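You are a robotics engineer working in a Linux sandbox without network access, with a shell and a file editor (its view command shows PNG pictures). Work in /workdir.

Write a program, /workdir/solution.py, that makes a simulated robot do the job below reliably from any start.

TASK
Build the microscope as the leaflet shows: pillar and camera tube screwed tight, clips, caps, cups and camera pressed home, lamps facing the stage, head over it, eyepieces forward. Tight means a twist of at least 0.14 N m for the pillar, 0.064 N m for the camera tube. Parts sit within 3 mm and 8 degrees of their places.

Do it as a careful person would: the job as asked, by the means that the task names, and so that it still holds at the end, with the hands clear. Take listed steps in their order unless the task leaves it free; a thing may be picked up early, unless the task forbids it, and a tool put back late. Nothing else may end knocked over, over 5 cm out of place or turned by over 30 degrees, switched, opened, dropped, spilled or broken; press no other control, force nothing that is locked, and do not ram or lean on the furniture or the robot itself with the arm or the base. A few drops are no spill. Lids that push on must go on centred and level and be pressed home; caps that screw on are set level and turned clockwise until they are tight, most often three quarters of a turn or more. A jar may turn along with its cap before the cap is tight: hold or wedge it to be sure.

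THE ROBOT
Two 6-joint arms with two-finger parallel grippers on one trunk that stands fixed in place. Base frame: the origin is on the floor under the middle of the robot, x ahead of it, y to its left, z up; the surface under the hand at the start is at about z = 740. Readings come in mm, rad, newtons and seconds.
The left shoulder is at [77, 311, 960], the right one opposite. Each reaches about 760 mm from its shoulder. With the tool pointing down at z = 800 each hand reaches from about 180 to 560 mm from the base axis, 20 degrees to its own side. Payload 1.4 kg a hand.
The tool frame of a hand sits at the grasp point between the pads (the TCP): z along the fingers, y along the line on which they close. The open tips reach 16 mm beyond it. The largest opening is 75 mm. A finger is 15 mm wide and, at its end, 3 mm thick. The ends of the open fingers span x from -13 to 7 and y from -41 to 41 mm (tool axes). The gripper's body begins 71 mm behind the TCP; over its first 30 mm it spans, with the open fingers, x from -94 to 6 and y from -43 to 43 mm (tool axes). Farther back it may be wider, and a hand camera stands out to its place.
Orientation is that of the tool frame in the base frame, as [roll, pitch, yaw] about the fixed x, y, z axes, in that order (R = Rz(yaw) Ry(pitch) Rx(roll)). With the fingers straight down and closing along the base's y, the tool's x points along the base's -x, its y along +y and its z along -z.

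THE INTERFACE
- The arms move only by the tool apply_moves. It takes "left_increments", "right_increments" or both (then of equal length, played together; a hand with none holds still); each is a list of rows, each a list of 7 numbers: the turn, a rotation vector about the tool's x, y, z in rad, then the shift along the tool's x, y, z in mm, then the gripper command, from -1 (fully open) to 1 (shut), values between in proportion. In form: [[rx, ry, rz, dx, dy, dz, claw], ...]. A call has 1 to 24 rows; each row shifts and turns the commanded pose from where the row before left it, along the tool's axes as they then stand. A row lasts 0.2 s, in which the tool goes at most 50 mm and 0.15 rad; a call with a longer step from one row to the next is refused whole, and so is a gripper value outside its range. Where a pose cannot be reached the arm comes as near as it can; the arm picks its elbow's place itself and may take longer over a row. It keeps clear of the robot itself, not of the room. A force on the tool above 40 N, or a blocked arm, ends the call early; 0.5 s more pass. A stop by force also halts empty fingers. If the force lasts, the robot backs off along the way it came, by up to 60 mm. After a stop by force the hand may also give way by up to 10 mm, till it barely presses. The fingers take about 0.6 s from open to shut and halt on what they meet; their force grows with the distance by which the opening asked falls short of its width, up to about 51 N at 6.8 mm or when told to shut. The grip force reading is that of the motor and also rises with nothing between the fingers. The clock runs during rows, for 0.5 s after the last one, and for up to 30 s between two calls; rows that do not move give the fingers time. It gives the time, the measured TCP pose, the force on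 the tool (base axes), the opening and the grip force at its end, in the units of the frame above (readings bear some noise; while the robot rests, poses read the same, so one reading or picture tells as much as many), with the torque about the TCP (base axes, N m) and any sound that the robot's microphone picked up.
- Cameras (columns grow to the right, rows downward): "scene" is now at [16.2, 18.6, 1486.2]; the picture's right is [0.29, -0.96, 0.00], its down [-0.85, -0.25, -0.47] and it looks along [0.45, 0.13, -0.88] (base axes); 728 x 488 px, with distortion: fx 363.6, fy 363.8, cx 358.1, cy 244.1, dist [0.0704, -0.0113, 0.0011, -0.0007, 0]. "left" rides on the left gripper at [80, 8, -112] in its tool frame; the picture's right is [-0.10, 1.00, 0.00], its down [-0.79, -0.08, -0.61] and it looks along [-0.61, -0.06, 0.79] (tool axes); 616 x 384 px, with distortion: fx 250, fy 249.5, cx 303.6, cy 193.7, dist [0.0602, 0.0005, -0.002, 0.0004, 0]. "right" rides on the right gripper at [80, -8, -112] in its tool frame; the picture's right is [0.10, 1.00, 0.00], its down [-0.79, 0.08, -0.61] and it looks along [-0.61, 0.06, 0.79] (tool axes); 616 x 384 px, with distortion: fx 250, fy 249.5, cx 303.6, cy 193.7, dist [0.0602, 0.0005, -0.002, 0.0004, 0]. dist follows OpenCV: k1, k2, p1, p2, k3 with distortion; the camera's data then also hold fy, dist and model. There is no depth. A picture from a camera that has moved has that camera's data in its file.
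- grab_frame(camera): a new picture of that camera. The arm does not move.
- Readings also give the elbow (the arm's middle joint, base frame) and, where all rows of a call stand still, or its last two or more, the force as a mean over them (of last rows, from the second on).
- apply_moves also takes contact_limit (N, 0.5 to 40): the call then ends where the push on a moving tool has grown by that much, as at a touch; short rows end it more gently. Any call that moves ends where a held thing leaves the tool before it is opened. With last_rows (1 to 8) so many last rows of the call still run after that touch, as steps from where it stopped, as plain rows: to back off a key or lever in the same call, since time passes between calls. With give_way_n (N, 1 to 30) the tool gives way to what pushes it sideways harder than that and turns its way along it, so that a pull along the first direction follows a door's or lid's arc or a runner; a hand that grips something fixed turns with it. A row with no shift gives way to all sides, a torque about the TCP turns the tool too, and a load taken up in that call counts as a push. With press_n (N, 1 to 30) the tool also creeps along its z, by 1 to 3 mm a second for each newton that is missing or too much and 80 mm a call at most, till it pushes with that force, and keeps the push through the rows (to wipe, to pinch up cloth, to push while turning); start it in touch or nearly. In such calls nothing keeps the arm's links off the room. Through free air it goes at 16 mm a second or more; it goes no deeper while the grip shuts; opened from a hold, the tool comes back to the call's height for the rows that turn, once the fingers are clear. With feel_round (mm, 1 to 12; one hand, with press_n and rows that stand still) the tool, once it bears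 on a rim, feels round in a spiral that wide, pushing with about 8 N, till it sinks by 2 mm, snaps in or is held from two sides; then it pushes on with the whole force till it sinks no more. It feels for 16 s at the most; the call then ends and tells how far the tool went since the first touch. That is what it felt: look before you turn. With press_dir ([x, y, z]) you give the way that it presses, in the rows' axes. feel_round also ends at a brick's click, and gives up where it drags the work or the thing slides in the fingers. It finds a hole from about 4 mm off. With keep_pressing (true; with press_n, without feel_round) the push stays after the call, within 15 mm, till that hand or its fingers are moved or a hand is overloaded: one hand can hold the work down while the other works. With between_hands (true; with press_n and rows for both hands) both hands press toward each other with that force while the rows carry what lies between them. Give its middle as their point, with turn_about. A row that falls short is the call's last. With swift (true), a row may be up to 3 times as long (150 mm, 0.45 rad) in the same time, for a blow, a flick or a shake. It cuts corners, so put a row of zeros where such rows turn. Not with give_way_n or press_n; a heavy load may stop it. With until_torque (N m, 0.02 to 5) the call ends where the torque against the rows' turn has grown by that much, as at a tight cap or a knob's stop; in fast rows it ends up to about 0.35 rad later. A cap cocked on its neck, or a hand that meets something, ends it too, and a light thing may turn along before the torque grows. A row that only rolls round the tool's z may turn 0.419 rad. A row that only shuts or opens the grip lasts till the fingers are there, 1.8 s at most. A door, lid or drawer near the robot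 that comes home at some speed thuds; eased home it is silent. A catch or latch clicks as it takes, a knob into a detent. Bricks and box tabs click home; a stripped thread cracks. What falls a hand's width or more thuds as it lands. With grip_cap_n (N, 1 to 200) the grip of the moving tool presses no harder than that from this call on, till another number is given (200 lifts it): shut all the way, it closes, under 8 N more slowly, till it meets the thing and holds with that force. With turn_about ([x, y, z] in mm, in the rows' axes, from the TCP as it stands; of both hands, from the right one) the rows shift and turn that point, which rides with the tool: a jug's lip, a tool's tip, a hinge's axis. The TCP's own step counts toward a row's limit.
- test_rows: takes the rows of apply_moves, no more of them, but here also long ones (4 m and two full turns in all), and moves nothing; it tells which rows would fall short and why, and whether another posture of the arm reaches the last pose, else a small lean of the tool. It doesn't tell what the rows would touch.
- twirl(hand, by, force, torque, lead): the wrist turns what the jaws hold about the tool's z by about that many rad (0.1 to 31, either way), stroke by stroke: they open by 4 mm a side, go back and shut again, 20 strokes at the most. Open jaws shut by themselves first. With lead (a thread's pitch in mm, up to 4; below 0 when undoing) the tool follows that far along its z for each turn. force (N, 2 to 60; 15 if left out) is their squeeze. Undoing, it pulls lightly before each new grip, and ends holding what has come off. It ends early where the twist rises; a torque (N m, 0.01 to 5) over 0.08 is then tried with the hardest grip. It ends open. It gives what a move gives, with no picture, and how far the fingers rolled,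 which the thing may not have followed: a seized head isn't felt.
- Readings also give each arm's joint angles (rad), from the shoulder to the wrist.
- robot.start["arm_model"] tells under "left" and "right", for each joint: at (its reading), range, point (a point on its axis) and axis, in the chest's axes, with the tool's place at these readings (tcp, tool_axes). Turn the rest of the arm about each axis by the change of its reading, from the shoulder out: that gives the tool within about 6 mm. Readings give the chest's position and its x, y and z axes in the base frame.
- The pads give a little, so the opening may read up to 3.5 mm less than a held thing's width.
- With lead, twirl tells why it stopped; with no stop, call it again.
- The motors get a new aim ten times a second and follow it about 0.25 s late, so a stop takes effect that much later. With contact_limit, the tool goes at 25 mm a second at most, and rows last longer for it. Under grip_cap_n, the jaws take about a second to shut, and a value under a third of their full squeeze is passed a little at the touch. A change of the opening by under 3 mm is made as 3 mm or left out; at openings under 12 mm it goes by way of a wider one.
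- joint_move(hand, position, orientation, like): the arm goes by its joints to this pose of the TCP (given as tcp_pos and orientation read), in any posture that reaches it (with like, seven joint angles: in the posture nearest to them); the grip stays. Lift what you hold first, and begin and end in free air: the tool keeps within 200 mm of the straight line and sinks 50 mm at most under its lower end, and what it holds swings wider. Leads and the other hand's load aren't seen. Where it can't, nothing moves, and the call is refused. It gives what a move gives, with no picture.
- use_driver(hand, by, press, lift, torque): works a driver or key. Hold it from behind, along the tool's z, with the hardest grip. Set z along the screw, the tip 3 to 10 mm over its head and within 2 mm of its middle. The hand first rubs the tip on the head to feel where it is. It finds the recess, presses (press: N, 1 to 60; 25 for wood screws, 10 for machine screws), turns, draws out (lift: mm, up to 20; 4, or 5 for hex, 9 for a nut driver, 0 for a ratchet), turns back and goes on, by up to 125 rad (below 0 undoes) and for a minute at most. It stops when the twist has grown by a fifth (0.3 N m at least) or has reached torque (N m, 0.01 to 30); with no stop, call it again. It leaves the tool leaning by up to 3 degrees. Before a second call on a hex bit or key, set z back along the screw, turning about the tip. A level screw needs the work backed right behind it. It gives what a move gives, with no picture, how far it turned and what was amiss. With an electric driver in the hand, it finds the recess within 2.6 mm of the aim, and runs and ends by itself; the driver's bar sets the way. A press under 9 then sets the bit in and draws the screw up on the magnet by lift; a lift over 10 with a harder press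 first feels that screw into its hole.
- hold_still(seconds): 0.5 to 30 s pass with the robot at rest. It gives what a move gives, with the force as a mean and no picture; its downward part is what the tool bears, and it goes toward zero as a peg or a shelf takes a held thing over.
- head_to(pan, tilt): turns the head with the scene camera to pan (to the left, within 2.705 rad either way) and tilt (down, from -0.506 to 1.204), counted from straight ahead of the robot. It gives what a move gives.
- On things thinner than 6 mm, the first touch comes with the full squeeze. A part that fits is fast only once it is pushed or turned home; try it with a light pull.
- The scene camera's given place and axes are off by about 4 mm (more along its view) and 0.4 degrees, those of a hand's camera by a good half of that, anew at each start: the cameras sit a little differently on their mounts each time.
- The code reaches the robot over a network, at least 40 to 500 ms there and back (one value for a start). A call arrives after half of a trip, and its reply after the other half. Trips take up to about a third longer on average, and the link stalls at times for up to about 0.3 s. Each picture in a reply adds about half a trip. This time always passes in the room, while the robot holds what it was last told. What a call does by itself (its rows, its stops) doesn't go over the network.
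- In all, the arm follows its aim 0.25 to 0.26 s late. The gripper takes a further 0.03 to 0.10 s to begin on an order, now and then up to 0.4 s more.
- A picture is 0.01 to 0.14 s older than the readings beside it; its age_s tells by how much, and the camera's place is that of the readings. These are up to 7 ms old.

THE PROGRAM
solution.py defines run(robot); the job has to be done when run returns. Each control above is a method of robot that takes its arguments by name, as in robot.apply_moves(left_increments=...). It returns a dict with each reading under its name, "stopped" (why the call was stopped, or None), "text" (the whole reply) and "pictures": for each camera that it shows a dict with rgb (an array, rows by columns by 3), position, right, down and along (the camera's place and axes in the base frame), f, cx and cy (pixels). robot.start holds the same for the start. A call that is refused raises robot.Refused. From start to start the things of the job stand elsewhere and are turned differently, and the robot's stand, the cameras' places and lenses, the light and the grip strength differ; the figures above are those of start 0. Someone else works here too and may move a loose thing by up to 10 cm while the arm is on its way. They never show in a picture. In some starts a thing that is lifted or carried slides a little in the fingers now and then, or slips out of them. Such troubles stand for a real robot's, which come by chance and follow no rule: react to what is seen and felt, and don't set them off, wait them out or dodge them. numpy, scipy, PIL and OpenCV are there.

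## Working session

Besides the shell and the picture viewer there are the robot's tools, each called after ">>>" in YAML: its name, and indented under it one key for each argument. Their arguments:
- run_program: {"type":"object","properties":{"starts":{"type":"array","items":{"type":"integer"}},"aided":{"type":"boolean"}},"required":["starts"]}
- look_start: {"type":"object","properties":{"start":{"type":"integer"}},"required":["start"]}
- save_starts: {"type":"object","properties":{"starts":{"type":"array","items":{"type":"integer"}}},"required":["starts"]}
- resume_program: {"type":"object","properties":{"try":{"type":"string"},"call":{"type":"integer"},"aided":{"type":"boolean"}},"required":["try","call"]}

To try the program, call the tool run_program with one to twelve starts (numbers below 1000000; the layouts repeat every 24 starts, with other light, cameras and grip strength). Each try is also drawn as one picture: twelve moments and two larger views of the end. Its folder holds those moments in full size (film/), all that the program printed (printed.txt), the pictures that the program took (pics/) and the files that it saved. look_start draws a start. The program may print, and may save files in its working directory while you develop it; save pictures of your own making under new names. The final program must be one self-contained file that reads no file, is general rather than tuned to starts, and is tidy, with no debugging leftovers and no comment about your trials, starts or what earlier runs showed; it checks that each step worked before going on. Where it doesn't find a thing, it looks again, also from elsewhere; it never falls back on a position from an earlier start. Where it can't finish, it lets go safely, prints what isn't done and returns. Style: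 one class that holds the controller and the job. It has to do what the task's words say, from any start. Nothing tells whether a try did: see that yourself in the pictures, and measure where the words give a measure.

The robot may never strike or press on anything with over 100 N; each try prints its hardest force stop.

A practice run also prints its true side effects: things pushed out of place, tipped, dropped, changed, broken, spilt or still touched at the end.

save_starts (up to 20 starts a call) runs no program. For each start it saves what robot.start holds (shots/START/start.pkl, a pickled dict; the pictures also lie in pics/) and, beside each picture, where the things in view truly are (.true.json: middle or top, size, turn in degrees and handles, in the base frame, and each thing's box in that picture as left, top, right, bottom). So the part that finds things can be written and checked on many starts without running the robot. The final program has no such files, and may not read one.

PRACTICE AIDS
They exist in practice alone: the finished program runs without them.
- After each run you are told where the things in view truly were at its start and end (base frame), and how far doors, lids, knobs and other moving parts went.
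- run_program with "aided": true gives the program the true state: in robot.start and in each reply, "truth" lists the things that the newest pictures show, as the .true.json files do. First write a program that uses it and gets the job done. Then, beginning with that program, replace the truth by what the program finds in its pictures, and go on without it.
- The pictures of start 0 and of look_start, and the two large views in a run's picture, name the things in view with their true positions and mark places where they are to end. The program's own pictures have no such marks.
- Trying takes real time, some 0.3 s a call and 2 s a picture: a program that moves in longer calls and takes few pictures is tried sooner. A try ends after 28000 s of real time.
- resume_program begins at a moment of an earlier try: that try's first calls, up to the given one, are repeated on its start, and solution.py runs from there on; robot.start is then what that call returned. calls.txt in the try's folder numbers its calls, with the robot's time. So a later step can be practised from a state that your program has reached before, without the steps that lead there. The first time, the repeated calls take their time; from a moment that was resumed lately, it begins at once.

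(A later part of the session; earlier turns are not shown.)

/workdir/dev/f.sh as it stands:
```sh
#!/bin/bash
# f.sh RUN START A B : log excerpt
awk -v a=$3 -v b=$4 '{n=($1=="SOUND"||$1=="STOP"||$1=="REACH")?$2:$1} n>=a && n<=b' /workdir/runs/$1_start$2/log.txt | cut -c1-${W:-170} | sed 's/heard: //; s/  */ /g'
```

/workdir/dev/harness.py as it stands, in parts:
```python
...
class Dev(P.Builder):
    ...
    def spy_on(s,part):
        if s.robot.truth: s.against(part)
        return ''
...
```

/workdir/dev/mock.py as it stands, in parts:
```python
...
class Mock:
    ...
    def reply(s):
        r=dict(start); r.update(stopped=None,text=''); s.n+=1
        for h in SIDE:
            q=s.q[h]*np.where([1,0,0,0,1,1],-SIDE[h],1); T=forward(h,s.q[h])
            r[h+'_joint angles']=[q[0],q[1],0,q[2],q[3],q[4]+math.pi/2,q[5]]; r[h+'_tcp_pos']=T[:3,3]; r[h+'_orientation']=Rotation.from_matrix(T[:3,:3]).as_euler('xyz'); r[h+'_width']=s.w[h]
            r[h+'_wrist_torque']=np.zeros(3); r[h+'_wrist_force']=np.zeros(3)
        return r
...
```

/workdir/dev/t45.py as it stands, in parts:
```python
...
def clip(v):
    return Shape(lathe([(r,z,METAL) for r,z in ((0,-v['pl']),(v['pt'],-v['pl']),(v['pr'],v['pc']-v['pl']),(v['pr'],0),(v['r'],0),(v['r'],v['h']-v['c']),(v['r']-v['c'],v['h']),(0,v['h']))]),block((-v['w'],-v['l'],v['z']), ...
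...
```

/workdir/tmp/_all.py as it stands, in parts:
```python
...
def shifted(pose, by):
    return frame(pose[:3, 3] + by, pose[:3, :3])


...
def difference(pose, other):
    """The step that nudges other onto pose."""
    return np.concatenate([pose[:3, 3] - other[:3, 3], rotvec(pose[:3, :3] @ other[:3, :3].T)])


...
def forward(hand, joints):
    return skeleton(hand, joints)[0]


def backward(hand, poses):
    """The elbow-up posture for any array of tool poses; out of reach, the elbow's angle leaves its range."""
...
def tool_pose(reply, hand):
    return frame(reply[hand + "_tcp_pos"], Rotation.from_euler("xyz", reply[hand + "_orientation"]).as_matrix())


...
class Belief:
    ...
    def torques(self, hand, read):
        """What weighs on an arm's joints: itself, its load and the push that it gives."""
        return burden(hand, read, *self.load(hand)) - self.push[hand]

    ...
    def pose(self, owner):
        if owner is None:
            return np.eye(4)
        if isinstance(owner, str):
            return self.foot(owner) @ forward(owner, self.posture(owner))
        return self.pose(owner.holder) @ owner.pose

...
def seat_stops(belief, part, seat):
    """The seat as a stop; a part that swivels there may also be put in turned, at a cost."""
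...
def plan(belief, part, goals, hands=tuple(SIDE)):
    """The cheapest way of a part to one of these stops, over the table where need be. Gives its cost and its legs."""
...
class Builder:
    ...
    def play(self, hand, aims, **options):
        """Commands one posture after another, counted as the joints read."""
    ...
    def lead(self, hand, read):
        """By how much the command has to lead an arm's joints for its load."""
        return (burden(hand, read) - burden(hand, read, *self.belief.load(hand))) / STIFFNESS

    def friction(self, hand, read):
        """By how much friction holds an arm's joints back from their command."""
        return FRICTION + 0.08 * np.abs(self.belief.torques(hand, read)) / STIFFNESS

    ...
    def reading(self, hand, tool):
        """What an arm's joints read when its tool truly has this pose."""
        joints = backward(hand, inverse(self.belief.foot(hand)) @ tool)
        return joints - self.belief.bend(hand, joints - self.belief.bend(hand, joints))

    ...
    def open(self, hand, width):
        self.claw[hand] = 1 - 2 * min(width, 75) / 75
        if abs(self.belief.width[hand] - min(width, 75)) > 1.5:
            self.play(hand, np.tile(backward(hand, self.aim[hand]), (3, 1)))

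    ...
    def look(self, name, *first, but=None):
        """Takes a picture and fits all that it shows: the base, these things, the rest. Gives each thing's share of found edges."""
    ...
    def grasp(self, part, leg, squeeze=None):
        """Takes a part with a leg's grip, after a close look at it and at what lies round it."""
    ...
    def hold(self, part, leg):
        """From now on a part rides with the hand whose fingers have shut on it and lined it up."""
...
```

View /workdir/runs/038_start124/film.png

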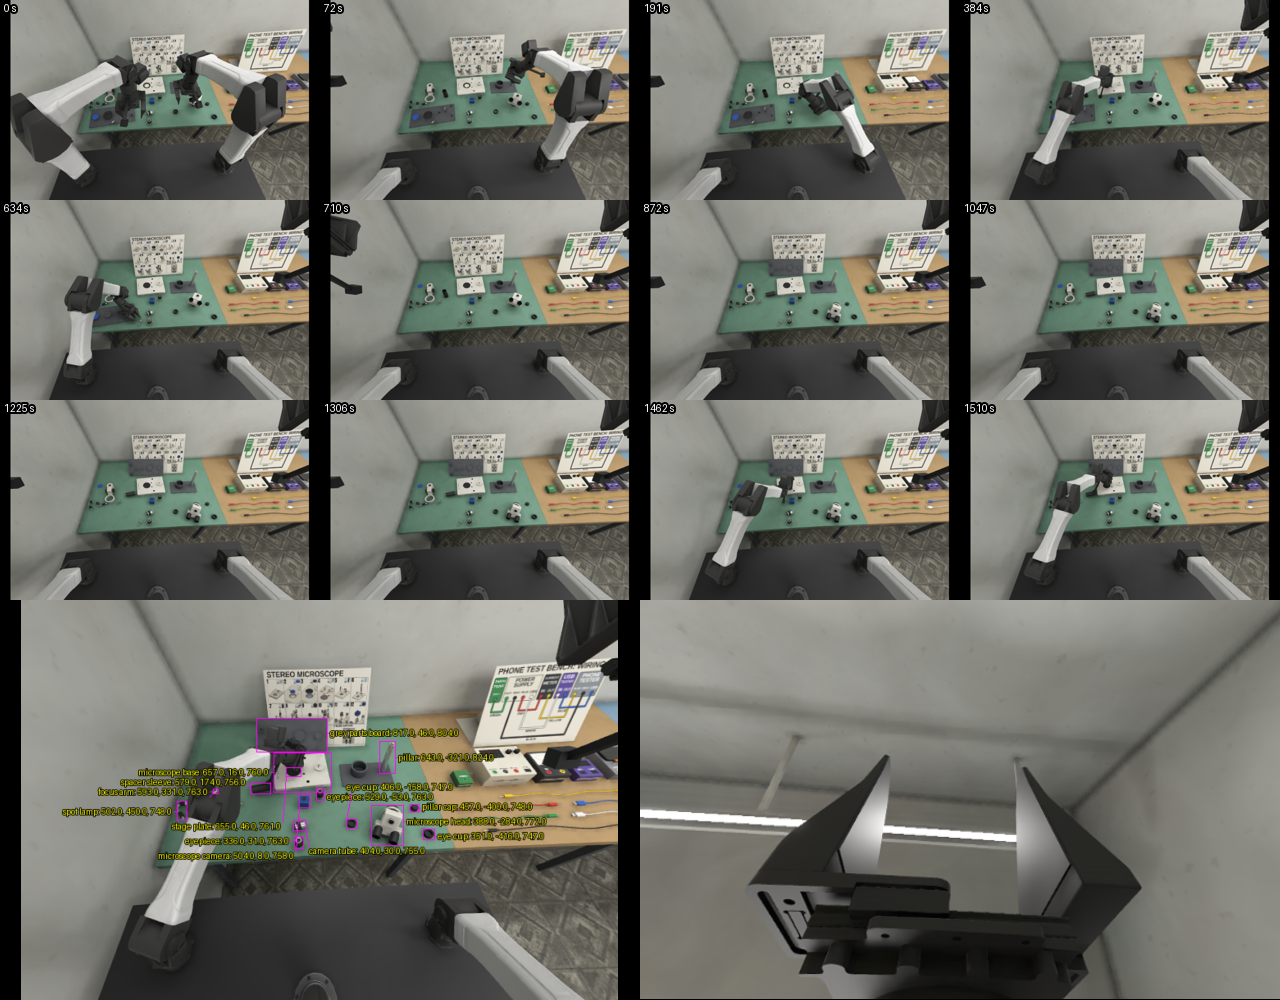

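```bash
cd /workdir/dev; W=170 ./f.sh 038 124 272 310; ls ../runs/038_start124/seen | sort -n | tr '\n' ' ' | grep -o ' 2[0-9][0-9].pkl\| 30[0-9].pkl' | tr -d '\n'; S=330 C=4 python show.py 038_start124 '221:clip*1' '225:clip*1' '226:clip*1' '261:clip*1' '289:clip*1.3' '292:clip*1.3' '305:clip*1.3' '308:clip*1.3'
```

```text
272 MOVED clip 0.36 0.70 [-3.0 -2.6 -5.7|16.7 -5.3 0.5]
272 review left (0.80) ~[-0.4 1.6 -7.2] t73/72 y-160.0 z760.0
272 held 0.80 9.50
279 down [-2.7 0.4 -0.7|0.5 0.7 -0.1]
282 review left (0.71) ~[-2.6 1. -0.7] t91/90 y150.0 z745.0
285 plan clip 11.82 ((left 59.98))
289 review scene (0.61)
290 review left (0.74) ~[-2.3 1. -0.6] t93/90 y150.0 z745.0
293 review left (0.77) ~[-2.3 1. -0.6] t93/90 y150.0 z745.0
303 grasp clip [-0.7 0.1 0.3|0.1 0.3 -0.3] 11.10 10.80
305 review left (0.63) ~[-2.8 2.2 16.6] t93/90 y140.0 z745.0
305 held 0.63 11.10
308 review left (None 0.61) ~[ 157.5 -239.5 17.5] t5/90 y137.0 z745.0
308 held None 11.10
 203.pkl 204.pkl 206.pkl 217.pkl 221.pkl 225.pkl 226.pkl 242.pkl 243.pkl 244.pkl 260.pkl 261.pkl 271.pkl 272.pkl 282.pkl 289.pkl 290.pkl 292.pkl 293.pkl 305.pkl 308.pkl
```

View /workdir/tmp/m.png

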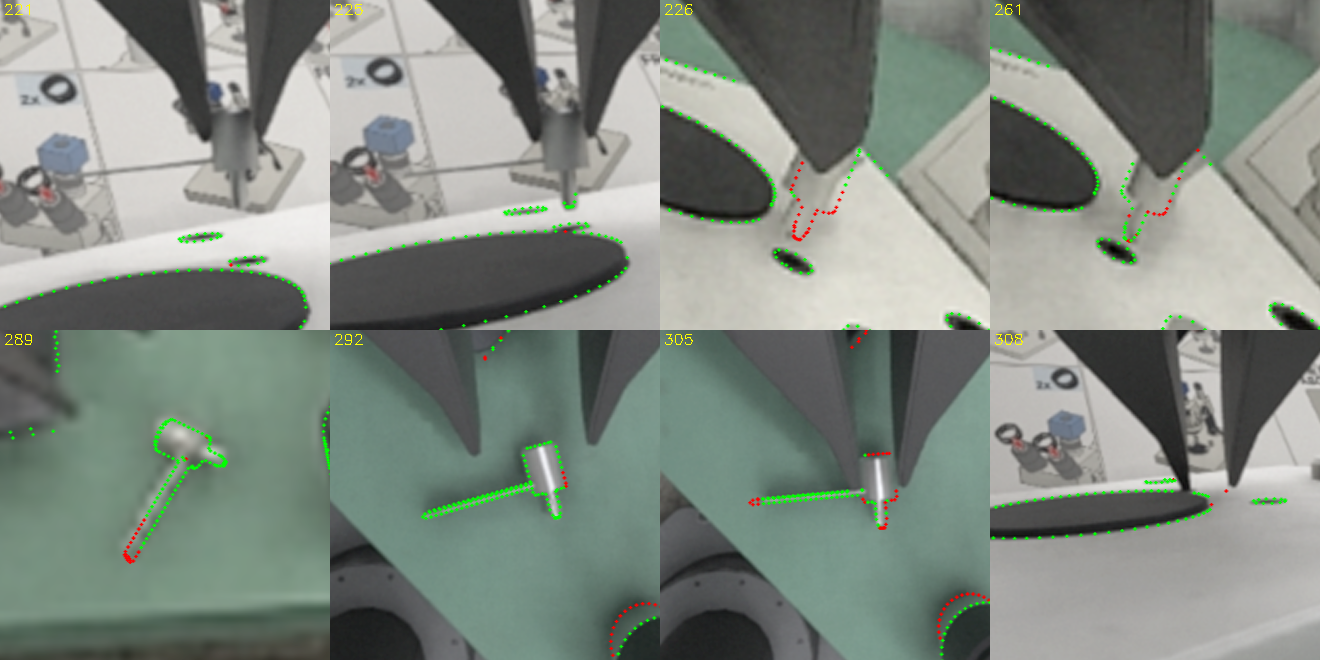

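```bash
cd /workdir; sed -n 1,260p src/h_space.py
```

```text
# ---------------------------------------------------------------- free room, and the ways through it

FAR = 30.0
OTHER = {"left": "right", "right": "left"}
PARK = np.array([0, -0.7, 1.6, 0.3, 0, 0])
SIGHT = np.linspace([18, 0, -15], [70, 0, -115], 9)
PADDED = RADII + np.concatenate([np.clip((10 - BALLS[:, 2]) * 0.04, 0, 6), np.full(len(RADII) - len(BALLS), 10)])


class Space:
    """What one arm may run into. Postures are true joint angles, and a gap is never counted as more than FAR.

    For plans, the other arm is taken to be parked."""

    def __init__(self, belief, hand, without=(), parked=False):
        self.hand, self.foot, self.mat, self.floor, self.failed = hand, belief.foot(hand), belief.mat, belief.floor, belief.failed
        self.bend = belief.bend(hand, belief.read[hand])
        self.solids = [(thing.shape, belief.pose(thing)) for thing in belief.things
                       if thing not in without and thing.holder != hand]
        self.solids += [(BENCH, frame([0, self.mat[0, 1], TABLE])), (TRUNK, np.eye(4))]
        other = OTHER[hand]
        self.other = apply(belief.foot(other), balls(other, PARK if parked else belief.posture(other), belief.width[other]))

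    def postures(self, tools):
        return backward(self.hand, inverse(self.foot) @ tools)

    def tools(self, postures):
        return self.foot @ forward(self.hand, postures)

    def slack(self, postures):
        return slack(postures - self.bend)

    def gap(self, points, radii, solids=None):
        """The least gap between the surroundings and each row of balls."""
        gaps = np.minimum(points[..., 2] - self.floor, (self.mat[1] + 8 - points[..., :2]).min(-1)) - radii
        shape, gaps, points = gaps.shape, gaps.ravel(), points.reshape(-1, 3)
        radii = np.broadcast_to(radii, shape).ravel()
        low, high = points.min(0) - radii.max() - FAR, points.max(0) + radii.max() + FAR
        for solid, pose in self.solids if solids is None else solids:
            middle, reach = apply(pose, solid.middle), np.abs(pose[:3, :3]) @ (solid.high - solid.middle)
            if (middle + reach > low).all() and (middle - reach < high).all():
                near = np.flatnonzero(points[:, 2] - radii < middle[2] + reach[2] + FAR)
                near = near[(np.abs(points[near] - middle) - reach).max(1) < radii[near] + FAR]
                gaps[near] = np.minimum(gaps[near], solid.distance((points[near] - pose[:3, 3]) @ pose[:3, :3]) - radii[near])
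        near = np.flatnonzero(SIDE[self.hand] * points[:, 1] - radii < (SIDE[self.hand] * self.other[:, 1] + RADII).max() + FAR)
        if len(near):
            big = RADII > 12
            apart = cdist(points[near], self.other[big]) - RADII[big] - 15
            gaps[near] = np.minimum(gaps[near], apart.min(1) - radii[near])
        return np.minimum(gaps.reshape(shape), FAR)

    def clearance(self, postures, width, load=None):
        """The gaps that the fingertips leave, and those of the rest of the arm with its load (a shape and its pose)."""
        gaps = self.gap(apply(self.foot, balls(self.hand, postures, width)), PADDED)
        tips = np.flatnonzero(BALLS[:, 2] > -10)
        rest = np.delete(gaps, tips, -1).min(-1)
        if load is not None:
            rest = np.minimum(rest, self.gap(spread(self.tools(postures) @ load[1], load[0].sparse), 2).min(-1))
        return gaps[..., tips].min(-1), rest

    def passable(self, start, end, width, load, margin, grace=0):
        """Whether the joints may go straight from one posture to another. Near the ends the margin shrinks to the gap
        that there is, which may then stay for a stretch of grace."""
        ends = self.tools(np.linspace(start, end, 6))
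        far = np.linalg.norm(np.diff(ends[:, :3, 3], axis=0), axis=1).sum() + 150 * np.abs(end - start)[3:].max()
        share = np.linspace(0, 1, int(far / 20) + 3)
        gaps = np.minimum(*self.clearance(start + share[:, None] * (end - start), width, load))
        needed = gaps[[0, -1], None] + 0.1 * np.maximum(far * np.array([share, 1 - share]) - grace, 0)
        return (gaps >= np.minimum(margin, needed.min(0) - 1)).all()

    def route(self, start, end, width, load=None):
        """Postures that lead from one posture to another, or None."""
        if self.passable(start, end, width, load, 20):
            return [end]
        random, ends = np.random.default_rng(1), self.tools(np.array([start, end]))
        steps = (unit(random.normal(0, 1, (2, 14, 3)) + Z - ends[:, None, :3, 2]) * random.uniform(30, 150, (2, 14, 1)))
        steps[:, :3], steps[:, 3:5] = np.outer([40, 80, 140], [-0.3, 0, 1]), -ends[:, None, :3, 2] * [[40], [90]]
        near = self.postures(frames(ends[:, None, :3, 3] + steps, ends[:, None, :3, :3])).reshape(-1, 6)
        share = random.uniform(0, 1, (300, 1))
        vias = start + share * (end - start)
        vias += random.uniform(0, 0.8, (300, 1)) * (PARK - vias) * [0.3, 1, 1, 1, 0.5, 0] + random.normal(0, 0.2, (300, 6))
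        vias = np.vstack([near[self.slack(near) > 0.05], vias[self.slack(vias) > 0.1]])
        nodes = np.vstack([start, end, vias[np.minimum(*self.clearance(vias, width, load)) > 12][:90]])
        lengths = cdist(nodes * [3, 3, 2, 1, 1, 0.5], nodes * [3, 3, 2, 1, 1, 0.5]) + 0.3
        for margin, grace in ((20, 0), (9, 0), (9, 35)):
            graph, checked = lengths.copy(), set()
            for _ in range(250):
                cost, before = dijkstra(graph, indices=1, return_predecessors=True)
                if not np.isfinite(cost[0]):
                    break
                path = [0]
                while path[-1] != 1:
                    path.append(before[path[-1]])
                for a, b in zip(path, path[1:]):
                    if (a, b) not in checked and not self.passable(nodes[a], nodes[b], width, load, margin, grace):
                        graph[a, b] = graph[b, a] = np.inf
                        break
                    checked.add((a, b))
                else:
                    return list(nodes[path[1:]])
        return None

    def access(self, grips, tools, out, spare, exact=True, graze=0.3, wary=1):
        """What it costs to take or leave a part at each row of tool poses, one for each of its grips, when the part
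        leaves along out, the fingers open by spare and the margins round the gripper may be cut into by graze.
        Narrow gaps count wary times."""
        costs, open_ = np.full(tools.shape[:2], np.inf), tools[..., 2, 2] < 0.2
        tools, which = tools[open_], np.nonzero(open_)[1]
        widths = np.broadcast_to(np.minimum(grips.widths + spare, 75), open_.shape)[open_]
        stages = np.stack([tools, tools @ frame(-35 * Z), frames(tools[:, :3, 3] + out, tools[:, :3, :3])], 1)
        postures = self.postures(stages)
        room = self.slack(postures).min(1)
        cost = np.where(room > 0.045 - 0.02 * graze, grips.costs[which] + 0.12 / np.maximum(room, 0.01), np.inf)
        cost += 3 * np.maximum(1.15 - postures[:, 0, 2], 0)
        for failed in self.failed:
            cost += 3 * np.maximum(1 - np.linalg.norm((tools - failed) * [1, 1, 1, 0.02], axis=(1, 2)), 0)
        good = np.flatnonzero(np.isfinite(cost))
        if len(good):
            low = (spread(tools[good], BALLS[:, :3])[..., 2] - PADDED[:len(BALLS)]).min(1)
            cost[good[low < TABLE - graze]] = np.inf
        for stage in range(3 if exact else 0):
            good = np.flatnonzero(np.isfinite(cost))
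            if len(good):
                tips, rest = self.clearance(postures[good, stage], widths[good])
                squeeze = 1.5 * wary / (np.maximum(rest, -0.8) + 1.5) + 1 / (np.maximum(tips, -0.5) + 1.5)
                cost[good] += np.where((tips > -graze) & (rest > 0.5 - 2 * graze), squeeze * (1 if stage == 0 else 0.4), np.inf)
        good = np.flatnonzero(np.isfinite(cost) & exact)
        if len(good):
            cost[good] += np.clip(-self.gap(spread(tools[good], SIGHT), 8, self.solids[:-2]).min(1) / 6, 0, 1.5)
        costs[open_] = cost
        return costs


class Stop:
    """A pose that a part may be taken from or left at, with its twins and what each grip of each hand costs there.

    With skews, the fingers may come at the part turned by so much about the vertical; it swings in as they shut."""

    def __init__(self, kind, poses, out, cost=0.0, seated=False, skews=(0,)):
        self.grips, self.out, self.cost, self.seated, self.exact = Grips.of(kind), out, cost, seated, False
        self.poses, self.skews = np.repeat(poses, len(skews), 0), np.tile(skews, len(poses))
        self.spares = np.minimum(self.grips.spares, 7 if seated else 14) + 30 * np.abs(self.skews)[:, None]

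    def tools(self, twins=slice(None)):
        tools, turns = self.poses[twins, None] @ self.grips.tools, spin(2, self.skews[twins])[..., None, :, :]
        points = spread(self.poses[twins], self.grips.points)
        return frames(points - (turns @ points[..., None])[..., 0], turns) @ tools if self.skews.any() else tools

    def rate(self, spaces, exact, graze=0.3):
        costs = np.hstack([space.access(self.grips, self.tools(), self.out, self.spares, exact, graze) for space in spaces])
        costs += 8 * np.abs(self.skews)[:, None] + np.where(np.tile(self.grips.weak, len(spaces)) & self.seated, np.inf, 0)
        self.exact, self.twin, self.costs = exact, costs.argmin(0), costs.min(0) + (0 if exact else 0.9)


class Leg:
    """One hand takes a part at one stop and leaves it at the next. The tool's pose as it comes (take), once the part
    has lined up (grip) and the pinched point count from the part, whose pose is this one at first and goal at last."""

    def __init__(self, hand, grip, pose, start, twin, end, end_twin):
        grips, own = start.grips, inverse(pose) @ start.poses[twin]
        self.hand, self.start, self.end, self.width, self.spare = hand, start, end, grips.widths[grip], start.spares[twin, grip]
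        self.take, self.grip = inverse(pose) @ start.tools([twin])[0, grip], own @ grips.tools[grip]
        self.point, self.goal = apply(own, grips.points[grip]), end.poses[end_twin] @ inverse(own)


def free_spots(belief, part, clear):
    """Places on the mat with the most room round them, spread over what the arms reach and away from points to keep clear."""
    low, high = belief.mat
    grid = np.mgrid[max(low[0] + 45, 240):600:20, low[1] + 60:high[1] - 60:20].reshape(2, -1).T
    room = np.full(len(grid), 140.0)
    for thing in belief.things:
        if thing is not part:
            room = np.minimum(room, cdist(grid, apply(belief.pose(thing), thing.shape.cloud[::3])[:, :2]).min(1))
    for point in clear:
        room[np.linalg.norm(grid - point[:2], axis=1) < 150] = 0
    room -= np.hypot(*(part.shape.high - part.shape.middle)[:2]) if part.kind not in ("lamp", "clip") else part.shape.radius
    room = np.minimum(room, np.minimum(high[1] - grid[:, 1], 200) - 70)
    spots = []
    for wish in ((380, 0), (300, 0), (460, 0), (380, 130), (380, -130), (400, 300), (400, -300), (300, 200), (300, -200)):
        merit = np.where(room > 10, np.minimum(room, 70) - 0.3 * np.linalg.norm(grid - wish, axis=1), -np.inf)
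        for spot in spots:
            merit[np.linalg.norm(grid - spot, axis=1) < 45] = -np.inf
        if np.isfinite(merit.max()):
            spots.append(grid[merit.argmax()])
    return spots


def table_stops(belief, part, clear=()):
    """The ways to lay a part on free places of the mat: as is usual for it, or as it lies now."""
    ups, now = RESTS[part.kind], resting(part.kind, belief.pose(part)[2, :3])[2, :3]
    if all(abs(now[2] - up[2]) > 0.3 if part.kind in ROUND else angle(now, resting(part.kind, up)[2, :3]) > 0.5 for up in ups):
        ups = ups + [now]
    return [Stop(part.kind, twins(part.kind, resting(part.kind, up, spot, yaw)), 25 * Z, 2.0)
            for spot in free_spots(belief, part, clear) for up in ups
            for yaw in np.arange(1 if part.kind in ROUND and up is Z else 12) * 4 * STEP]


def last_resorts(belief, part):
    """Ways to leave a held part just over the mat that suit the grip as it is; the lower it then lies the better."""
    stops, spots = [], free_spots(belief, part, ())
    for tilt in np.arange(-3, 3) * 12 * DEG:
        tool = frame(axes=spin(1, math.pi + tilt))
        pose = tool @ part.pose
        pose = shifted(pose, -apply(pose, part.shape.centre) * [1, 1, 0])
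        low = min(apply(pose, part.shape.cloud)[:, 2].min(), (apply(tool, BALLS[:, :3])[:, 2] - PADDED[:len(BALLS)]).min())
        poses = [frames([*spot, TABLE - low], spin(2, np.arange(12) * 4 * STEP)) @ pose for spot in spots]
        stops += [Stop(part.kind, there, 25 * Z, 0.5 * (apply(pose, part.shape.centre)[2] - low)) for there in poses]
    return stops


def seat_stops(belief, part, seat):
    """The seat as a stop; a part that swivels there may also be put in turned, at a cost."""
    pose = belief.pose(seat.parent) @ seat.pose @ frame(seat.drop * Z)
    out = pose[:3, 2] * (seat.entry + 12)
    if seat.kind not in SWIVELS:
        return [Stop(seat.kind, about_z(pose, np.arange(24) * 2 * STEP) if seat.kind in ROUND else twins(seat.kind, pose), out, 0, True)]
    stops, space = [], Space(belief, "left", [part, seat.parent], True)
    for yaw in np.arange(-11, 13) * 2 * STEP:
        sweep = about_z(pose, np.linspace(0, yaw, int(abs(yaw) / STEP) + 1))
        above = SHAPES[seat.kind].sparse[SHAPES[seat.kind].sparse[:, 2] > 1]
        gaps = space.gap(spread(sweep, above), 0).min(1)
        if gaps.min() >= min(gaps[0] - 0.3, 3):
            stops.append(Stop(seat.kind, sweep[-1:], out, 1.5 + abs(yaw) if yaw else 0, True))
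    return stops


def plan(belief, part, goals, hands=tuple(SIDE)):
    """The cheapest way of a part to one of these stops, over the table where need be. Gives its cost and its legs."""
    kind, count = part.kind, len(Grips.of(part.kind).tools)
    spaces, pose = [Space(belief, hand, [part], True) for hand in hands], belief.pose(part)
    stops, best = [None] + goals, (np.inf, [])
    for stop in stops[1:]:
        stop.rate(spaces, False)
    for by_table, skewed in ((False, False), (True, False), (True, True)):
        if skewed or not by_table:
            skews = np.arange(-4, 5) * 10 * DEG if skewed and not (kind in ROUND and abs(pose[2, 2]) > 0.7) else (0,)
            stops[0] = Stop(kind, twins(kind, pose), Z * (45 if kind == "head" else 25), skews=skews)
            stops[0].rate([Space(belief, hand, (), True) for hand in hands] if skewed else spaces, True, 1.2)
        else:
            for stop in table_stops(belief, part):
                stop.rate(spaces, False)
                stops.append(stop)
        while True:
            costs, fees = np.array([stop.costs for stop in stops]), np.array([stop.cost for stop in stops])
            final = np.array([stop in goals for stop in stops])
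            total, trails = np.where(np.arange(len(stops)) == 0, 0, np.inf), [[] for _ in stops]
            for _ in range(4 if by_table else 1):
                holding = np.where(final, np.inf, total)[:, None] + costs
                reached = holding.min(0) + costs + fees[:, None]
                trails = [trails[holding[:, grip].argmin()] + [(holding[:, grip].argmin(), grip, i)]
                          if reached[i, grip] < total[i] else trails[i] for i, grip in enumerate(reached.argmin(1))]
                total = np.minimum(total, reached.min(1))
            end = np.where(final, total, np.inf).argmin()
            unsure = [stops[i] for _, _, i in trails[end] if not stops[i].exact]
            if not unsure:
                break
            unsure[-1].rate(spaces, True)
        if final[end] and total[end] < best[0]:
            best = total[end], [Leg(hands[grip // count], grip % count, stops[a].poses[0] if a else pose, stops[a], stops[a].twin[grip],
                                    stops[b], stops[b].twin[grip]) for a, grip, b in trails[end]]
```

```bash
cd /workdir; for s in 126 128 136 139; do echo "=== $s"; grep EXP runs/038_start$s/log.txt | sed 's/\.0,/,/g; s/\.0\]/]/g; s/  */ /g' | cut -c1-175; done
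```

```text
=== 126
77 EXP plan 8.24 [-0. -9. 44.] 56.00 2
83 EXP FAILED something is in the way at the head
=== 128
103 EXP plan 5.71 [-0. -9. 44.] 56.00 1
113 EXP held tcp [ 804.9 -230.5 818.6] lead (0.00 -71.00 -45.00 -90.00 0.00 1.00) lag (0.00 85.00 42.00 90.00 4.00 -0.00) off [-1.4 -0.1 -9.2|-0.1 0.7 -0.2] [-2.7 1. 1.8]
114 EXP TROUBLE lift stopped in row 4 (right hand): the arm was blocked; the commanded pose is now the measured one
114 EXP lift tcp [ 799.1 -231.1 821.3] lead (0.00 -71.00 -45.00 -88.00 0.00 1.00) lag (-0.00 71.00 46.00 88.00 1.00 -1.00) off [0.0 0.0 0.0|0.0 0.0 0] [ 0.1 -0.2 -0.4]
115 EXP after tcp [ 798.7 -231.2 820.4] lead (0.00 -71.00 -45.00 -88.00 0.00 1.00) lag (-0.00 71.00 44.00 88.00 1.00 -1.00) off [0.0 0.0 -0.1|0.0 0.0 0] [ 2.7 -0.7 -0.6]
116 EXP seen ~[ 0.4 -0.1 -3.1] t3/3 y95.0 z802.0
117 EXP down tcp [ 807.1 -230.7 834.8] lead (0.00 -72.00 -45.00 -91.00 0.00 1.00) lag (2.00 47.00 -4.00 -47.00 1.00 -1.00) off [19.8 2.5 73.0|1.2 -12.0 0.1] [-9. -1.1 -3.4]
118 EXP TROUBLE relift stopped in row 9 (right hand): the arm was blocked; the commanded pose is now the measured one
118 EXP relift tcp [ 783.4 -233.8 824.3] lead (0.00 -69.00 -43.00 -82.00 1.00 1.00) lag (-1.00 69.00 44.00 81.00 -2.00 -2.00) off [0.0 0.0 0.0|0.0 0.0 0] [ 0.4 -0.3 -3.1]
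119 EXP after tcp [ 783.4 -233.8 824.3] lead (0.00 -69.00 -43.00 -82.00 1.00 1.00) lag (-1.00 69.00 44.00 81.00 -2.00 -2.00) off [0.0 0.0 0.0|0.0 0.0 0] [ 1.5 0.5 -2.2]
120 EXP TROUBLE down stopped in row 11 (right hand): the arm was blocked; the commanded pose is now the measured one
120 EXP down tcp [ 802.5 -231.9 822.8] lead (0.00 -71.00 -45.00 -89.00 0.00 1.00) lag (0.00 72.00 45.00 88.00 -2.00 -2.00) off [0.0 0.0 0.0|0.0 0.0 0] [ 1.1 0.4 -2.6]
121 EXP after tcp [ 802.2 -232. 822. ] lead (0.00 -71.00 -45.00 -89.00 0.00 1.00) lag (0.00 72.00 43.00 90.00 -2.00 -2.00) off [-0.1 0.1 0.0|0.0 -0.0 0.1] [ 1.2 -0.1 -2.3]
=== 136
83 EXP plan 19.24 [-28. -50.4 72.3] 30.00 1
106 EXP held tcp [ 760.9 -239.5 822.1] lead (0.00 -65.00 -39.00 -67.00 -50.00 71.00) lag (8.00 66.00 40.00 63.00 56.00 -54.00) off [0.2 4.3 0.1|0.7 0.3 -0.3] [ 2.2 -0.6 0.9]
107 EXP short tcp [ 758.3 -239.1 829.2] lead (0.00 -65.00 -38.00 -65.00 -55.00 71.00) lag (4.00 -19.00 15.00 -33.00 19.00 -15.00) off [14.9 6.2 88.3|2.5 -10.4 1.3] [ 2.5 -0.8 
108 EXP short tcp [ 759.4 -240.1 848.7] lead (0.00 -65.00 -39.00 -65.00 -54.00 71.00) lag (2.00 -14.00 20.00 -36.00 18.00 -15.00) off [12.2 5.9 82.9|2.5 -9.9 1.2] [-3.1 -0.5 -
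109 EXP short tcp [ 758.9 -239.1 854.4] lead (0.00 -65.00 -39.00 -65.00 -54.00 71.00) lag (4.00 -9.00 13.00 -33.00 18.00 -15.00) off [12.2 6.4 82.4|2.5 -9.9 1.2] [ 7.9 0. -9.2
109 EXP lift tcp [ 758.9 -239.1 854.4] lead (0.00 -65.00 -39.00 -65.00 -54.00 71.00) lag (4.00 -9.00 13.00 -33.00 18.00 -15.00) off [12.2 6.4 82.4|2.5 -9.9 1.2] [ 7.9 0. -9.2]
110 EXP seen ~[4.3 1. 3.5] t92/93 y-146.0 z812.0
111 EXP still 4 tcp [ 759.2 -239.7 854.8] lead (0.00 -65.00 -39.00 -66.00 -54.00 71.00) lag (4.00 -8.00 13.00 -32.00 19.00 -15.00) off [12.2 6.3 82.5|2.5 -9.9 1.2] [ 6.5 -0.8 
112 EXP still 7 tcp [ 759.2 -239.7 854.8] lead (0.00 -65.00 -39.00 -66.00 -54.00 71.00) lag (4.00 -8.00 13.00 -32.00 19.00 -15.00) off [12.3 6.3 82.5|2.5 -9.9 1.2] [ 6.3 -0.7 
113 EXP still 12 tcp [ 759.1 -240.6 854.4] lead (0.00 -65.00 -39.00 -66.00 -54.00 71.00) lag (2.00 -8.00 12.00 -32.00 19.00 -15.00) off [12.3 6.2 82.3|2.5 -9.9 1.2] [ 6.6 -0.8
114 EXP still 24 tcp [ 759.3 -240.6 855.7] lead (0.00 -65.00 -39.00 -66.00 -54.00 71.00) lag (2.00 -6.00 12.00 -32.00 18.00 -15.00) off [12.4 6.0 82.0|2.5 -9.9 1.2] [ 4.5 -0.9
115 EXP up tcp [ 757.6 -240.3 879.9] lead (0.00 -65.00 -39.00 -65.00 -55.00 71.00) lag (4.00 -13.00 10.00 -33.00 17.00 -13.00) off [10.3 7.1 86.3|2.6 -10.3 1.4] [ 5.1 0.4 -7.8
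116 EXP down tcp [ 772.7 -235.9 891.6] lead (0.00 -67.00 -41.00 -70.00 -37.00 74.00) lag (5.00 86.00 43.00 -11.00 28.00 -84.00) off [1.1 4.2 0.7|-0.6 -3.7 0.8] [-11.5 0.3 5.7]
117 EXP relift tcp [ 760.5 -237.5 881.4] lead (0.00 -65.00 -39.00 -67.00 -51.00 72.00) lag (5.00 -2.00 20.00 -14.00 25.00 -39.00) off [8.4 5.6 70.9|1.3 -8.7 1.2] [ 4.9 -1.2 -7
118 EXP down tcp [ 773.1 -235.4 893.8] lead (0.00 -67.00 -41.00 -71.00 -35.00 74.00) lag (4.00 94.00 39.00 -3.00 30.00 -90.00) off [0.9 3.1 -3.8|-1.0 -3.2 0.8] [-5.9 0.6 3.6]
=== 139
76 EXP plan 10.61 [-0. -0. 17.] 58.80 2
95 EXP FAILED the head is not in the grip
```

```bash
cd /workdir; cat src/k_control.py | sed -n 20,215p; grep -h "^11[3-8] " runs/038_start128/calls.txt | cut -c1-300
```

```text
class Trouble(Exception):
    """A step has not worked."""


class Builder:
    """Builds the microscope."""

    def __init__(self, robot):
        self.robot, self.belief = robot, Belief()
        self.aim = {hand: tool_pose(robot.start, hand) for hand in SIDE}
        self.claw = {hand: -1.0 for hand in SIDE}
        self.drift = {hand: 20 for hand in SIDE}
        self.steps, self.snapped, self.missing = leaflet_steps(), False, []
        self.random, self.setbacks = np.random.default_rng(0), (Trouble, robot.Refused, np.linalg.LinAlgError)
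        self.take(robot.start)

    # ------------------------------------------------------------ moving the arms

    def take(self, reply):
        self.reply = reply
        for sound in re.findall("snap|click|pop", "".join(re.findall("^heard.*", reply["text"], re.MULTILINE))):
            self.snapped = sound != "pop"
        for hand in SIDE:
            self.belief.take_reading(hand, joint_angles(reply, hand), reply[hand + "_width"])

    def play(self, hand, aims, **options):
        """Commands one posture after another, counted as the joints read."""
        rows, last = [], self.aim[hand]
        for aim in forward(hand, np.clip(aims, JOINT_LOW + 0.01, JOINT_HIGH - 0.01)):
            step = difference(aim, last)
            count = int(max(np.linalg.norm(step[:3]) / 48, np.linalg.norm(step[3:]) / 0.14)) + 1
            rows += [nudged(last, step * (i + 1) / count) for i in range(count)]
            last = aim
        for first in range(0, len(rows), 24):
            poses = [self.aim[hand]] + rows[first:first + 24]
            steps = [inverse(a) @ b for a, b in zip(poses, poses[1:])]
            increments = [[*rotvec(step).tolist(), *step[:3, 3].tolist(), self.claw[hand]] for step in steps]
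            self.take(self.robot.apply_moves(**{hand + "_increments": increments}, **options))
            self.aim[hand], self.drift[hand] = poses[-1], self.drift[hand] + 1
            if self.reply["stopped"] or "commanded pose" in self.reply["text"] or "out of reach" in self.reply["text"]:
                self.aim[hand], self.belief.push[hand] = tool_pose(self.reply, hand), np.zeros(6)
                self.drift[hand] += 20
                if "left the tool" in self.reply["text"]:
                    self.gripped = np.inf
                raise Trouble(f"the {hand} arm stopped: {self.reply['stopped'] or 'out of reach'}")

    def lead(self, hand, read):
        """By how much the command has to lead an arm's joints for its load."""
        return (burden(hand, read) - burden(hand, read, *self.belief.load(hand))) / STIFFNESS

    def friction(self, hand, read):
        """By how much friction holds an arm's joints back from their command."""
        return FRICTION + 0.08 * np.abs(self.belief.torques(hand, read)) / STIFFNESS

    def follow(self, hand, path, speed=36):
        """Eases the joints through these readings, with the command ahead by what friction will hold back."""
        start, friction = self.belief.read[hand], self.friction(hand, path[-1])
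        path = np.vstack([start, path])
        path = np.vstack([start] + [np.linspace(a, b, 2 + int(np.abs(b - a).max() / 0.1))[1:] for a, b in zip(path, path[1:])])
        tools = forward(hand, path)
        steps = np.array([difference(b, a) for a, b in zip(tools, tools[1:])])
        far = np.maximum(np.linalg.norm(steps[:, :3], axis=1), 330 * np.linalg.norm(steps[:, 3:], axis=1)) + 1e-6
        rows = far.sum() / speed
        count = math.ceil(min(rows + 5, 4 + 6 * rows))
        tick = np.arange(count) + 1.0
        pace = np.minimum(1, np.minimum(tick / 3, ((count + 1 - tick) / 5) ** 1.6))
        marks, along = np.cumsum(pace) / pace.sum() * far.sum(), np.append(0, np.cumsum(far))
        wanted = np.column_stack([np.interp(marks, along, joint) for joint in path.T])
        lead, end_lead = self.lead(hand, start), self.lead(hand, path[-1])
        lag = backward(hand, self.aim[hand]) - start - lead - self.belief.push[hand] / STIFFNESS
        way, aims = np.clip(lag / friction, -1, 1), []
        for i, (before, row) in enumerate(zip(np.vstack([start, wanted]), wanted)):
            coming = wanted[min(i + 2, count - 1)] - before
            way = np.where(np.abs(coming) > 0.0015, np.clip(way + np.sign(coming), -1, 1), way)
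            aims.append(row + lead + (end_lead - lead) * marks[i] / marks[-1] + friction * way)
        self.belief.push[hand] = np.zeros(6)
        self.play(hand, np.array(aims))

    def reading(self, hand, tool):
        """What an arm's joints read when its tool truly has this pose."""
        joints = backward(hand, inverse(self.belief.foot(hand)) @ tool)
        return joints - self.belief.bend(hand, joints - self.belief.bend(hand, joints))

    def load(self, hand):
        part = self.belief.held(hand)
        return part and (part.shape, part.pose)

    def heavy(self, hand):
        return self.belief.load(hand)[:1] > (0.35,)

    def room(self, hand, width=None):
        """The least gap that an arm leaves as it stands, with its fingers as they are or at this opening."""
        belief = self.belief
        return min(Space(belief, hand).clearance(belief.posture(hand), belief.width[hand] if width is None else width, self.load(hand)))

    def route(self, hand, posture):
        belief = self.belief
        return Space(belief, hand).route(belief.posture(hand), posture, belief.width[hand], self.load(hand))

    def anchor(self, hand):
        """Commands the present pose outright now and then, since a long chain of increments drifts."""
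        aim = self.aim[hand]
        if self.drift[hand] > 12 and self.room(hand) > 8:
            with contextlib.suppress(self.robot.Refused):
                self.take(self.robot.joint_move(hand=hand, position=aim[:3, 3].tolist(), like=list(self.reply[hand + "_joint angles"]),
                                                orientation=Rotation.from_matrix(aim[:3, :3]).as_euler("xyz").tolist()))
                self.drift[hand] = 0

    def travel(self, hand, posture):
        """Goes to a posture by a way that is free."""
        route = self.route(hand, posture)
        if route is None and self.room(hand) < 20:
            self.back_off(hand, 50)
            route = self.route(hand, posture)
        if route is None:
            raise Trouble(f"the {hand} arm finds no free way")
        self.anchor(hand)
        speed = 18 if self.heavy(hand) else 28 if self.load(hand) else 36
        self.follow(hand, [joints - self.belief.bend(hand, joints) for joints in route], speed)
        self.anchor(hand)

    def go(self, hand, tool):
        self.travel(hand, Space(self.belief, hand).postures(tool))

    def slide(self, hand, tool, speed=8):
        """Takes the tool to a pose along a straight line."""
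        start = self.belief.pose(hand)
        step = difference(tool, start)
        shares = np.linspace(0, 1, 2 + int(np.linalg.norm(step[:3]) / 15))[1:]
        path = np.array([self.reading(hand, nudged(start, share * step)) for share in shares])
        if slack(path).min() < -0.02:
            raise Trouble(f"the {hand} arm cannot reach")
        self.follow(hand, path, speed)

    def withdraw(self, hand, *steps):
        """Shifts the tool by the first of these steps, or of their halves, that leaves most room, as far as the arm reaches."""
        belief, space = self.belief, Space(self.belief, hand)
        tools = np.array([[shifted(belief.pose(hand), share * scale * step) for share in (0.25, 0.5, 1)]
                          for scale in (1, 0.5) for step in steps])
        reads = np.clip(space.postures(tools) - space.bend, JOINT_LOW + 0.02, JOINT_HIGH - 0.02)
        room = np.minimum(*space.clearance(reads + space.bend, belief.width[hand], self.load(hand)))
        astray = np.linalg.norm((space.tools(reads + space.bend) - tools)[..., :3, 3], axis=-1).max(1)
        merit = np.minimum(room.min(1), 0) + 0.05 * np.minimum(room[:, -1], 10) - 0.4 * np.arange(len(tools)) - 0.5 * astray
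        self.follow(hand, reads[merit.argmax()], 12)

    def back_off(self, hand, far):
        back = -self.belief.pose(hand)[:3, 2]
        self.withdraw(hand, far * back, far * unit(Z + back), far * Z)

    def relax(self, hand):
        """Takes back all of an arm's push."""
        read = self.belief.read[hand]
        self.belief.push[hand] = np.zeros(6)
        self.play(hand, np.linspace(backward(hand, self.aim[hand]), read + self.lead(hand, read), 4)[1:])

    def settle(self, hand, tool, point=None, loose=None, tolerance=0.8):
        """Brings a point that rides with the tool to where it is at this pose, less exactly along the loose direction.

        The last millimetres are left to the wrist, and to the joints that friction lets go on the way they went."""
        point, weigh = tool[:3, 3] if point is None else point, np.eye(6) * [1, 1, 1, 55, 55, 55]
        if loose is not None:
            weigh[:3, :3] -= 0.8 * np.outer(loose, loose)
        for _ in range(9 if loose is None else 14):
            read, friction = self.belief.read[hand], self.friction(hand, self.belief.read[hand])
            steps = both(self.belief.foot(hand)) @ lever(point - tool[:3, 3]) @ jacobian(hand, self.belief.posture(hand))
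            moves, miss = weigh @ steps, weigh @ lever(point - tool[:3, 3]) @ difference(tool, self.belief.pose(hand))
            if np.linalg.norm(miss[:3]) < tolerance and np.linalg.norm(miss[3:]) < 1.1 * tolerance:
                break
            aim = backward(hand, self.aim[hand])
            lag = aim - read - self.lead(hand, read)
            if np.linalg.norm(steps[:3] @ (lag - np.clip(lag, -1.3 * friction, 1.3 * friction))) > 12 + 5 * self.heavy(hand):
                self.note("STRAINED", (lag * 1e3).round().tolist())
                self.relax(hand)
                break
            miss *= min(1, 9 / np.linalg.norm(miss[:3]))
            way = np.clip(lag / friction, -1, 1)
            jump = np.linalg.norm(moves, axis=0) * friction * 0.2
            choices = []
            for free in (np.array([*arm, 1, 1, 1], bool) for arm in np.ndindex(2, 2, 2)):
                turn = np.zeros(6)
                turn[free] = np.linalg.lstsq(moves[:, free], miss, rcond=None)[0]
                risk = (jump * free * np.where(turn * way > 0, 0.7, 1.5))
                choices.append((np.sum((moves @ turn - miss) ** 2) + risk @ risk, turn))
            turn = min(choices, key=lambda choice: choice[0])[1]
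            turn *= np.abs(turn) * np.linalg.norm(moves, axis=0) > 0.25
            back = friction * (np.sign(turn) * np.maximum(0.6 - way * np.sign(turn), 0) - 0.8 * way * (turn == 0))
            self.play(hand, aim + np.outer([0.6, 1, 1, 1], back) + np.outer([0.1, 0.45, 0.75, 0.9], turn))
        return lever(point - tool[:3, 3]) @ difference(tool, self.belief.pose(hand))

    def fall(self, hand, point):
        """The step of a point that rides with the tool when the shoulder alone lowers it by a radian."""
        return self.belief.foot(hand)[:3, :3] @ jacobian(hand, self.belief.posture(hand), apply(inverse(self.belief.foot(hand)), point))[:3, 1]

    def dip(self, hand, point, axis, depth):
        """Moves a point that rides with the tool against an axis by the shoulder alone, which makes for a sure path.

113 294.9 s apply_moves
114 296.8 s apply_moves
115 298.4 s hold_still
116 298.5 s grab_frame
117 301.0 s apply_moves
118 303.9 s apply_moves
```

```bash
cd /workdir/dev; cp cfg.py cfg_partial.py; cat > cfg.py <<'EOF'
LIMIT=8; STATE='038_start128/state_103.pkl'
def before(b,P,np,S):
    B=b.belief; steps=b.steps
    base,pil,arm,head=(B.of(k)[0] for k in('base','pillar','arm','head')); seat=steps[8][0]; seat.parent=arm
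    keep=pil.pose,arm.pose; pil.pose=base.pose@steps[4][0].pose; arm.pose=pil.pose@steps[6][0].pose
    cost,legs=P.plan(B,head,P.seat_stops(B,head,seat)); pil.pose,arm.pose=keep
    leg=legs[0]; h=leg.hand
    def say(w,aim):
        r=B.read[h]; print(w,'tcp',B.pose(h)[:3,3].round(),'a-r',((aim-r)*1e3).round().astype(int).tolist(),'moved',((r-r0)*1e3).round().astype(int).tolist(),'off',P.difference(P.forward(h,aim),P.tool_pose(b.reply,h))[:3].round(),np.array(b.reply[h+'_wrist_force']).round(),b.reply['stopped'] and 'STOP')
    b.grasp(head,leg); b.hold(head,leg); r0=B.read[h].copy(); start=B.pose(h); lead=b.lead(h,r0); print(r0.round(2).tolist(),lead.round(3).tolist(),P.STIFFNESS,b.friction(h,r0).round(3).tolist(),B.torques(h,r0))
    aim=P.backward(h,b.aim[h])
    for z in (0,0,0,0,3,3,3,3,8,8,15,15,25,25,35,45,45):
        want=b.reading(h,P.shifted(start,z*P.Z)); new=aim+np.clip(0.7*(want-B.read[h]),-0.02,0.02)+(0.25*lead if z==0 else 0)
        try: b.play(h,np.linspace(aim,new,3)[1:]); aim=new; say(z,new)
        except P.Trouble: say(z,new); print(b.reply['text'][:400]); break
    b.look(h,head); print(b.spy_on(head),b.err)
    raise SystemExit
EOF
```

```text
(no output)
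```

>>> resume_program:
  try: "038_start128"
  call: 103
  aided: true

```text
start 128: the program ran to its end; ended at 274 s after 17 calls; force stops 0; side effects: ms head is still touched; picture: runs/039_start128/film.png
truly, at the start (base frame, mm): microscope base middle [531.0, 135.0, 760.0], turned -88.0 degrees; blue filter middle [397.0, 552.0, 755.0], turned -89.0 degrees; stage plate middle [399.0, 472.0, 756.0], turned -89.0 degrees; spot lamp middle [321.0, 405.0, 751.0], turned 40.0 degrees; spot lamp middle [571.0, 284.0, 748.0], turned -81.0 degrees; spacer sleeve middle [521.0, 570.0, 775.0], turned 151.0 degrees; focus arm middle [711.0, 498.0, 763.0], turned 107.0 degrees; microscope head middle [812.0, -232.0, 802.0], turned 95.0 degrees; eyepiece middle [367.0, -182.0, 763.0], turned 166.0 degrees; eyepiece middle [455.0, -252.0, 763.0], turned -47.0 degrees; stage clip middle [488.0, 498.0, 745.0], turned 38.0 degrees; stage clip middle [322.0, 518.0, 748.0], turned -165.0 degrees; pillar cap middle [718.0, -132.0, 748.0], turned 89.0 degrees; camera tube middle [352.0, 103.0, 755.0], turned 127.0 degrees; microscope camera middle [435.0, -61.0, 758.0], turned -89.0 degrees; eye cup middle [361.0, 204.0, 747.0], turned 158.0 degrees
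truly, at the end (base frame, mm): microscope base middle [531.0, 135.0, 760.0], turned -88.0 degrees; blue filter middle [397.0, 552.0, 755.0], turned -89.0 degrees; stage plate middle [399.0, 472.0, 756.0], turned -89.0 degrees; spot lamp middle [321.0, 405.0, 751.0], turned 40.0 degrees; spot lamp middle [571.0, 284.0, 748.0], turned -81.0 degrees; spacer sleeve middle [521.0, 570.0, 775.0], turned 151.0 degrees; focus arm middle [711.0, 498.0, 763.0], turned 107.0 degrees; microscope head middle [812.0, -232.0, 802.0], turned 95.0 degrees; eyepiece middle [367.0, -182.0, 763.0], turned 166.0 degrees; eyepiece middle [455.0, -252.0, 763.0], turned -47.0 degrees; stage clip middle [488.0, 498.0, 745.0], turned 38.0 degrees; stage clip middle [322.0, 518.0, 748.0], turned -165.0 degrees; pillar middle [572.0, -189.0, 824.0], turned -95.0 degrees; pillar cap middle [718.0, -132.0, 748.0], turned 89.0 degrees; camera tube middle [352.0, 103.0, 755.0], turned 127.0 degrees; microscope camera middle [435.0, -61.0, 758.0], turned -89.0 degrees
[0.1, 1.34, 0.83, -0.35, 0.02, 0.03] [0.0, -0.071, -0.045, -0.09, 0.0, 0.001] [80. 78. 80. 20. 10. 10.] [0.004, 0.024, 0.014, 0.019, 0.006, 0.007] [ 0.  19.6  9.8  3.3 -0.  -0. ]
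0 tcp [ 805. -232.  821.] a-r [0, -2, -17, -21, -8, 0] moved [0, -2, 0, 0, 0, 0] off [ 5.  2. 14.] [ 2.  1. -3.] None
0 tcp [ 806. -232.  823.] a-r [0, -16, -29, -41, -8, 1] moved [0, -4, 0, -2, 0, 0] off [11.  2. 35.] [ 5. -0. -4.] None
0 tcp [ 806. -231.  823.] a-r [2, -32, -36, -72, -6, 1] moved [-2, -4, -4, 7, -2, 0] off [15.  4. 56.] [-10.  -1.  -3.] None
0 tcp [ 806. -231.  823.] a-r [0, -46, -43, -101, -5, 1] moved [0, -5, -5, 9, -2, 0] off [19.  3. 77.] [-10.  -1.  -4.] None
3 tcp [ 805. -231.  821.] a-r [0, -51, -36, -109, -5, 1] moved [0, -2, -7, 14, 0, 0] off [19.  3. 79.] [ 0.  0. -0.] STOP
clock: 274.1
left_tcp_pos: [297.6, 302.8, 1404.6]
left_orientation: [0.232, 1.189, 0.25]
left_wrist_force: [0.0, -0.4, -0.4]
left_wrist_torque: [0.02, 0.01, 0.03]
left_width: 74.9
left_grasp_force: 0.0
left_joint angles: [0.017, -0.726, 0.0, 1.618, 0.305, 1.588, -0.099]
left_elbow: [-95.0, 302.9, 1156.7]
right_tcp_pos: [791.6, -231.4, 827.8]
right_orientation: [3.044, 1.311, 3.121]
right_wrist_for
  ~[ 0.3 -1.4 -1.9] t1/1 y95.0 z802.0
```

```bash
cd /workdir/dev; python - <<'EOF'
s=open('cfg.py').read()
i=s.index("    aim=P.backward(h,b.aim[h])")
s=s[:i]+'''    def series(name,leads,rows):
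        aim=P.backward(h,b.aim[h])
        for l in leads:
            new=r0+np.array([0,*l,0,0])*1e-3
            try: b.play(h,np.linspace(aim,new,rows+1)[1:]); aim=new; say(name,new)
            except P.Trouble: say(name,new); print(b.reply['stopped'][:30]); break
        b.look(h,head); b.spy_on(head); print(b.err)
        try: b.play(h,r0[None]); b.play(h,r0[None])
        except P.Trouble: print('back stop')
    series('wrist',[(-20,-10,-40),(-20,-10,-80),(-20,-10,-120),(-20,-10,-160),(-20,-10,-200),(-20,-10,-250)],1)
    series('all',[(-35,-22,-45),(-70,-45,-90),(-90,-45,-100),(-110,-45,-110),(-130,-45,-120),(-150,-45,-130),(-170,-45,-140),(-190,-45,-150)],1)
    raise SystemExit
'''
open('cfg.py','w').write(s)
EOF
```

```text
(no output)
```

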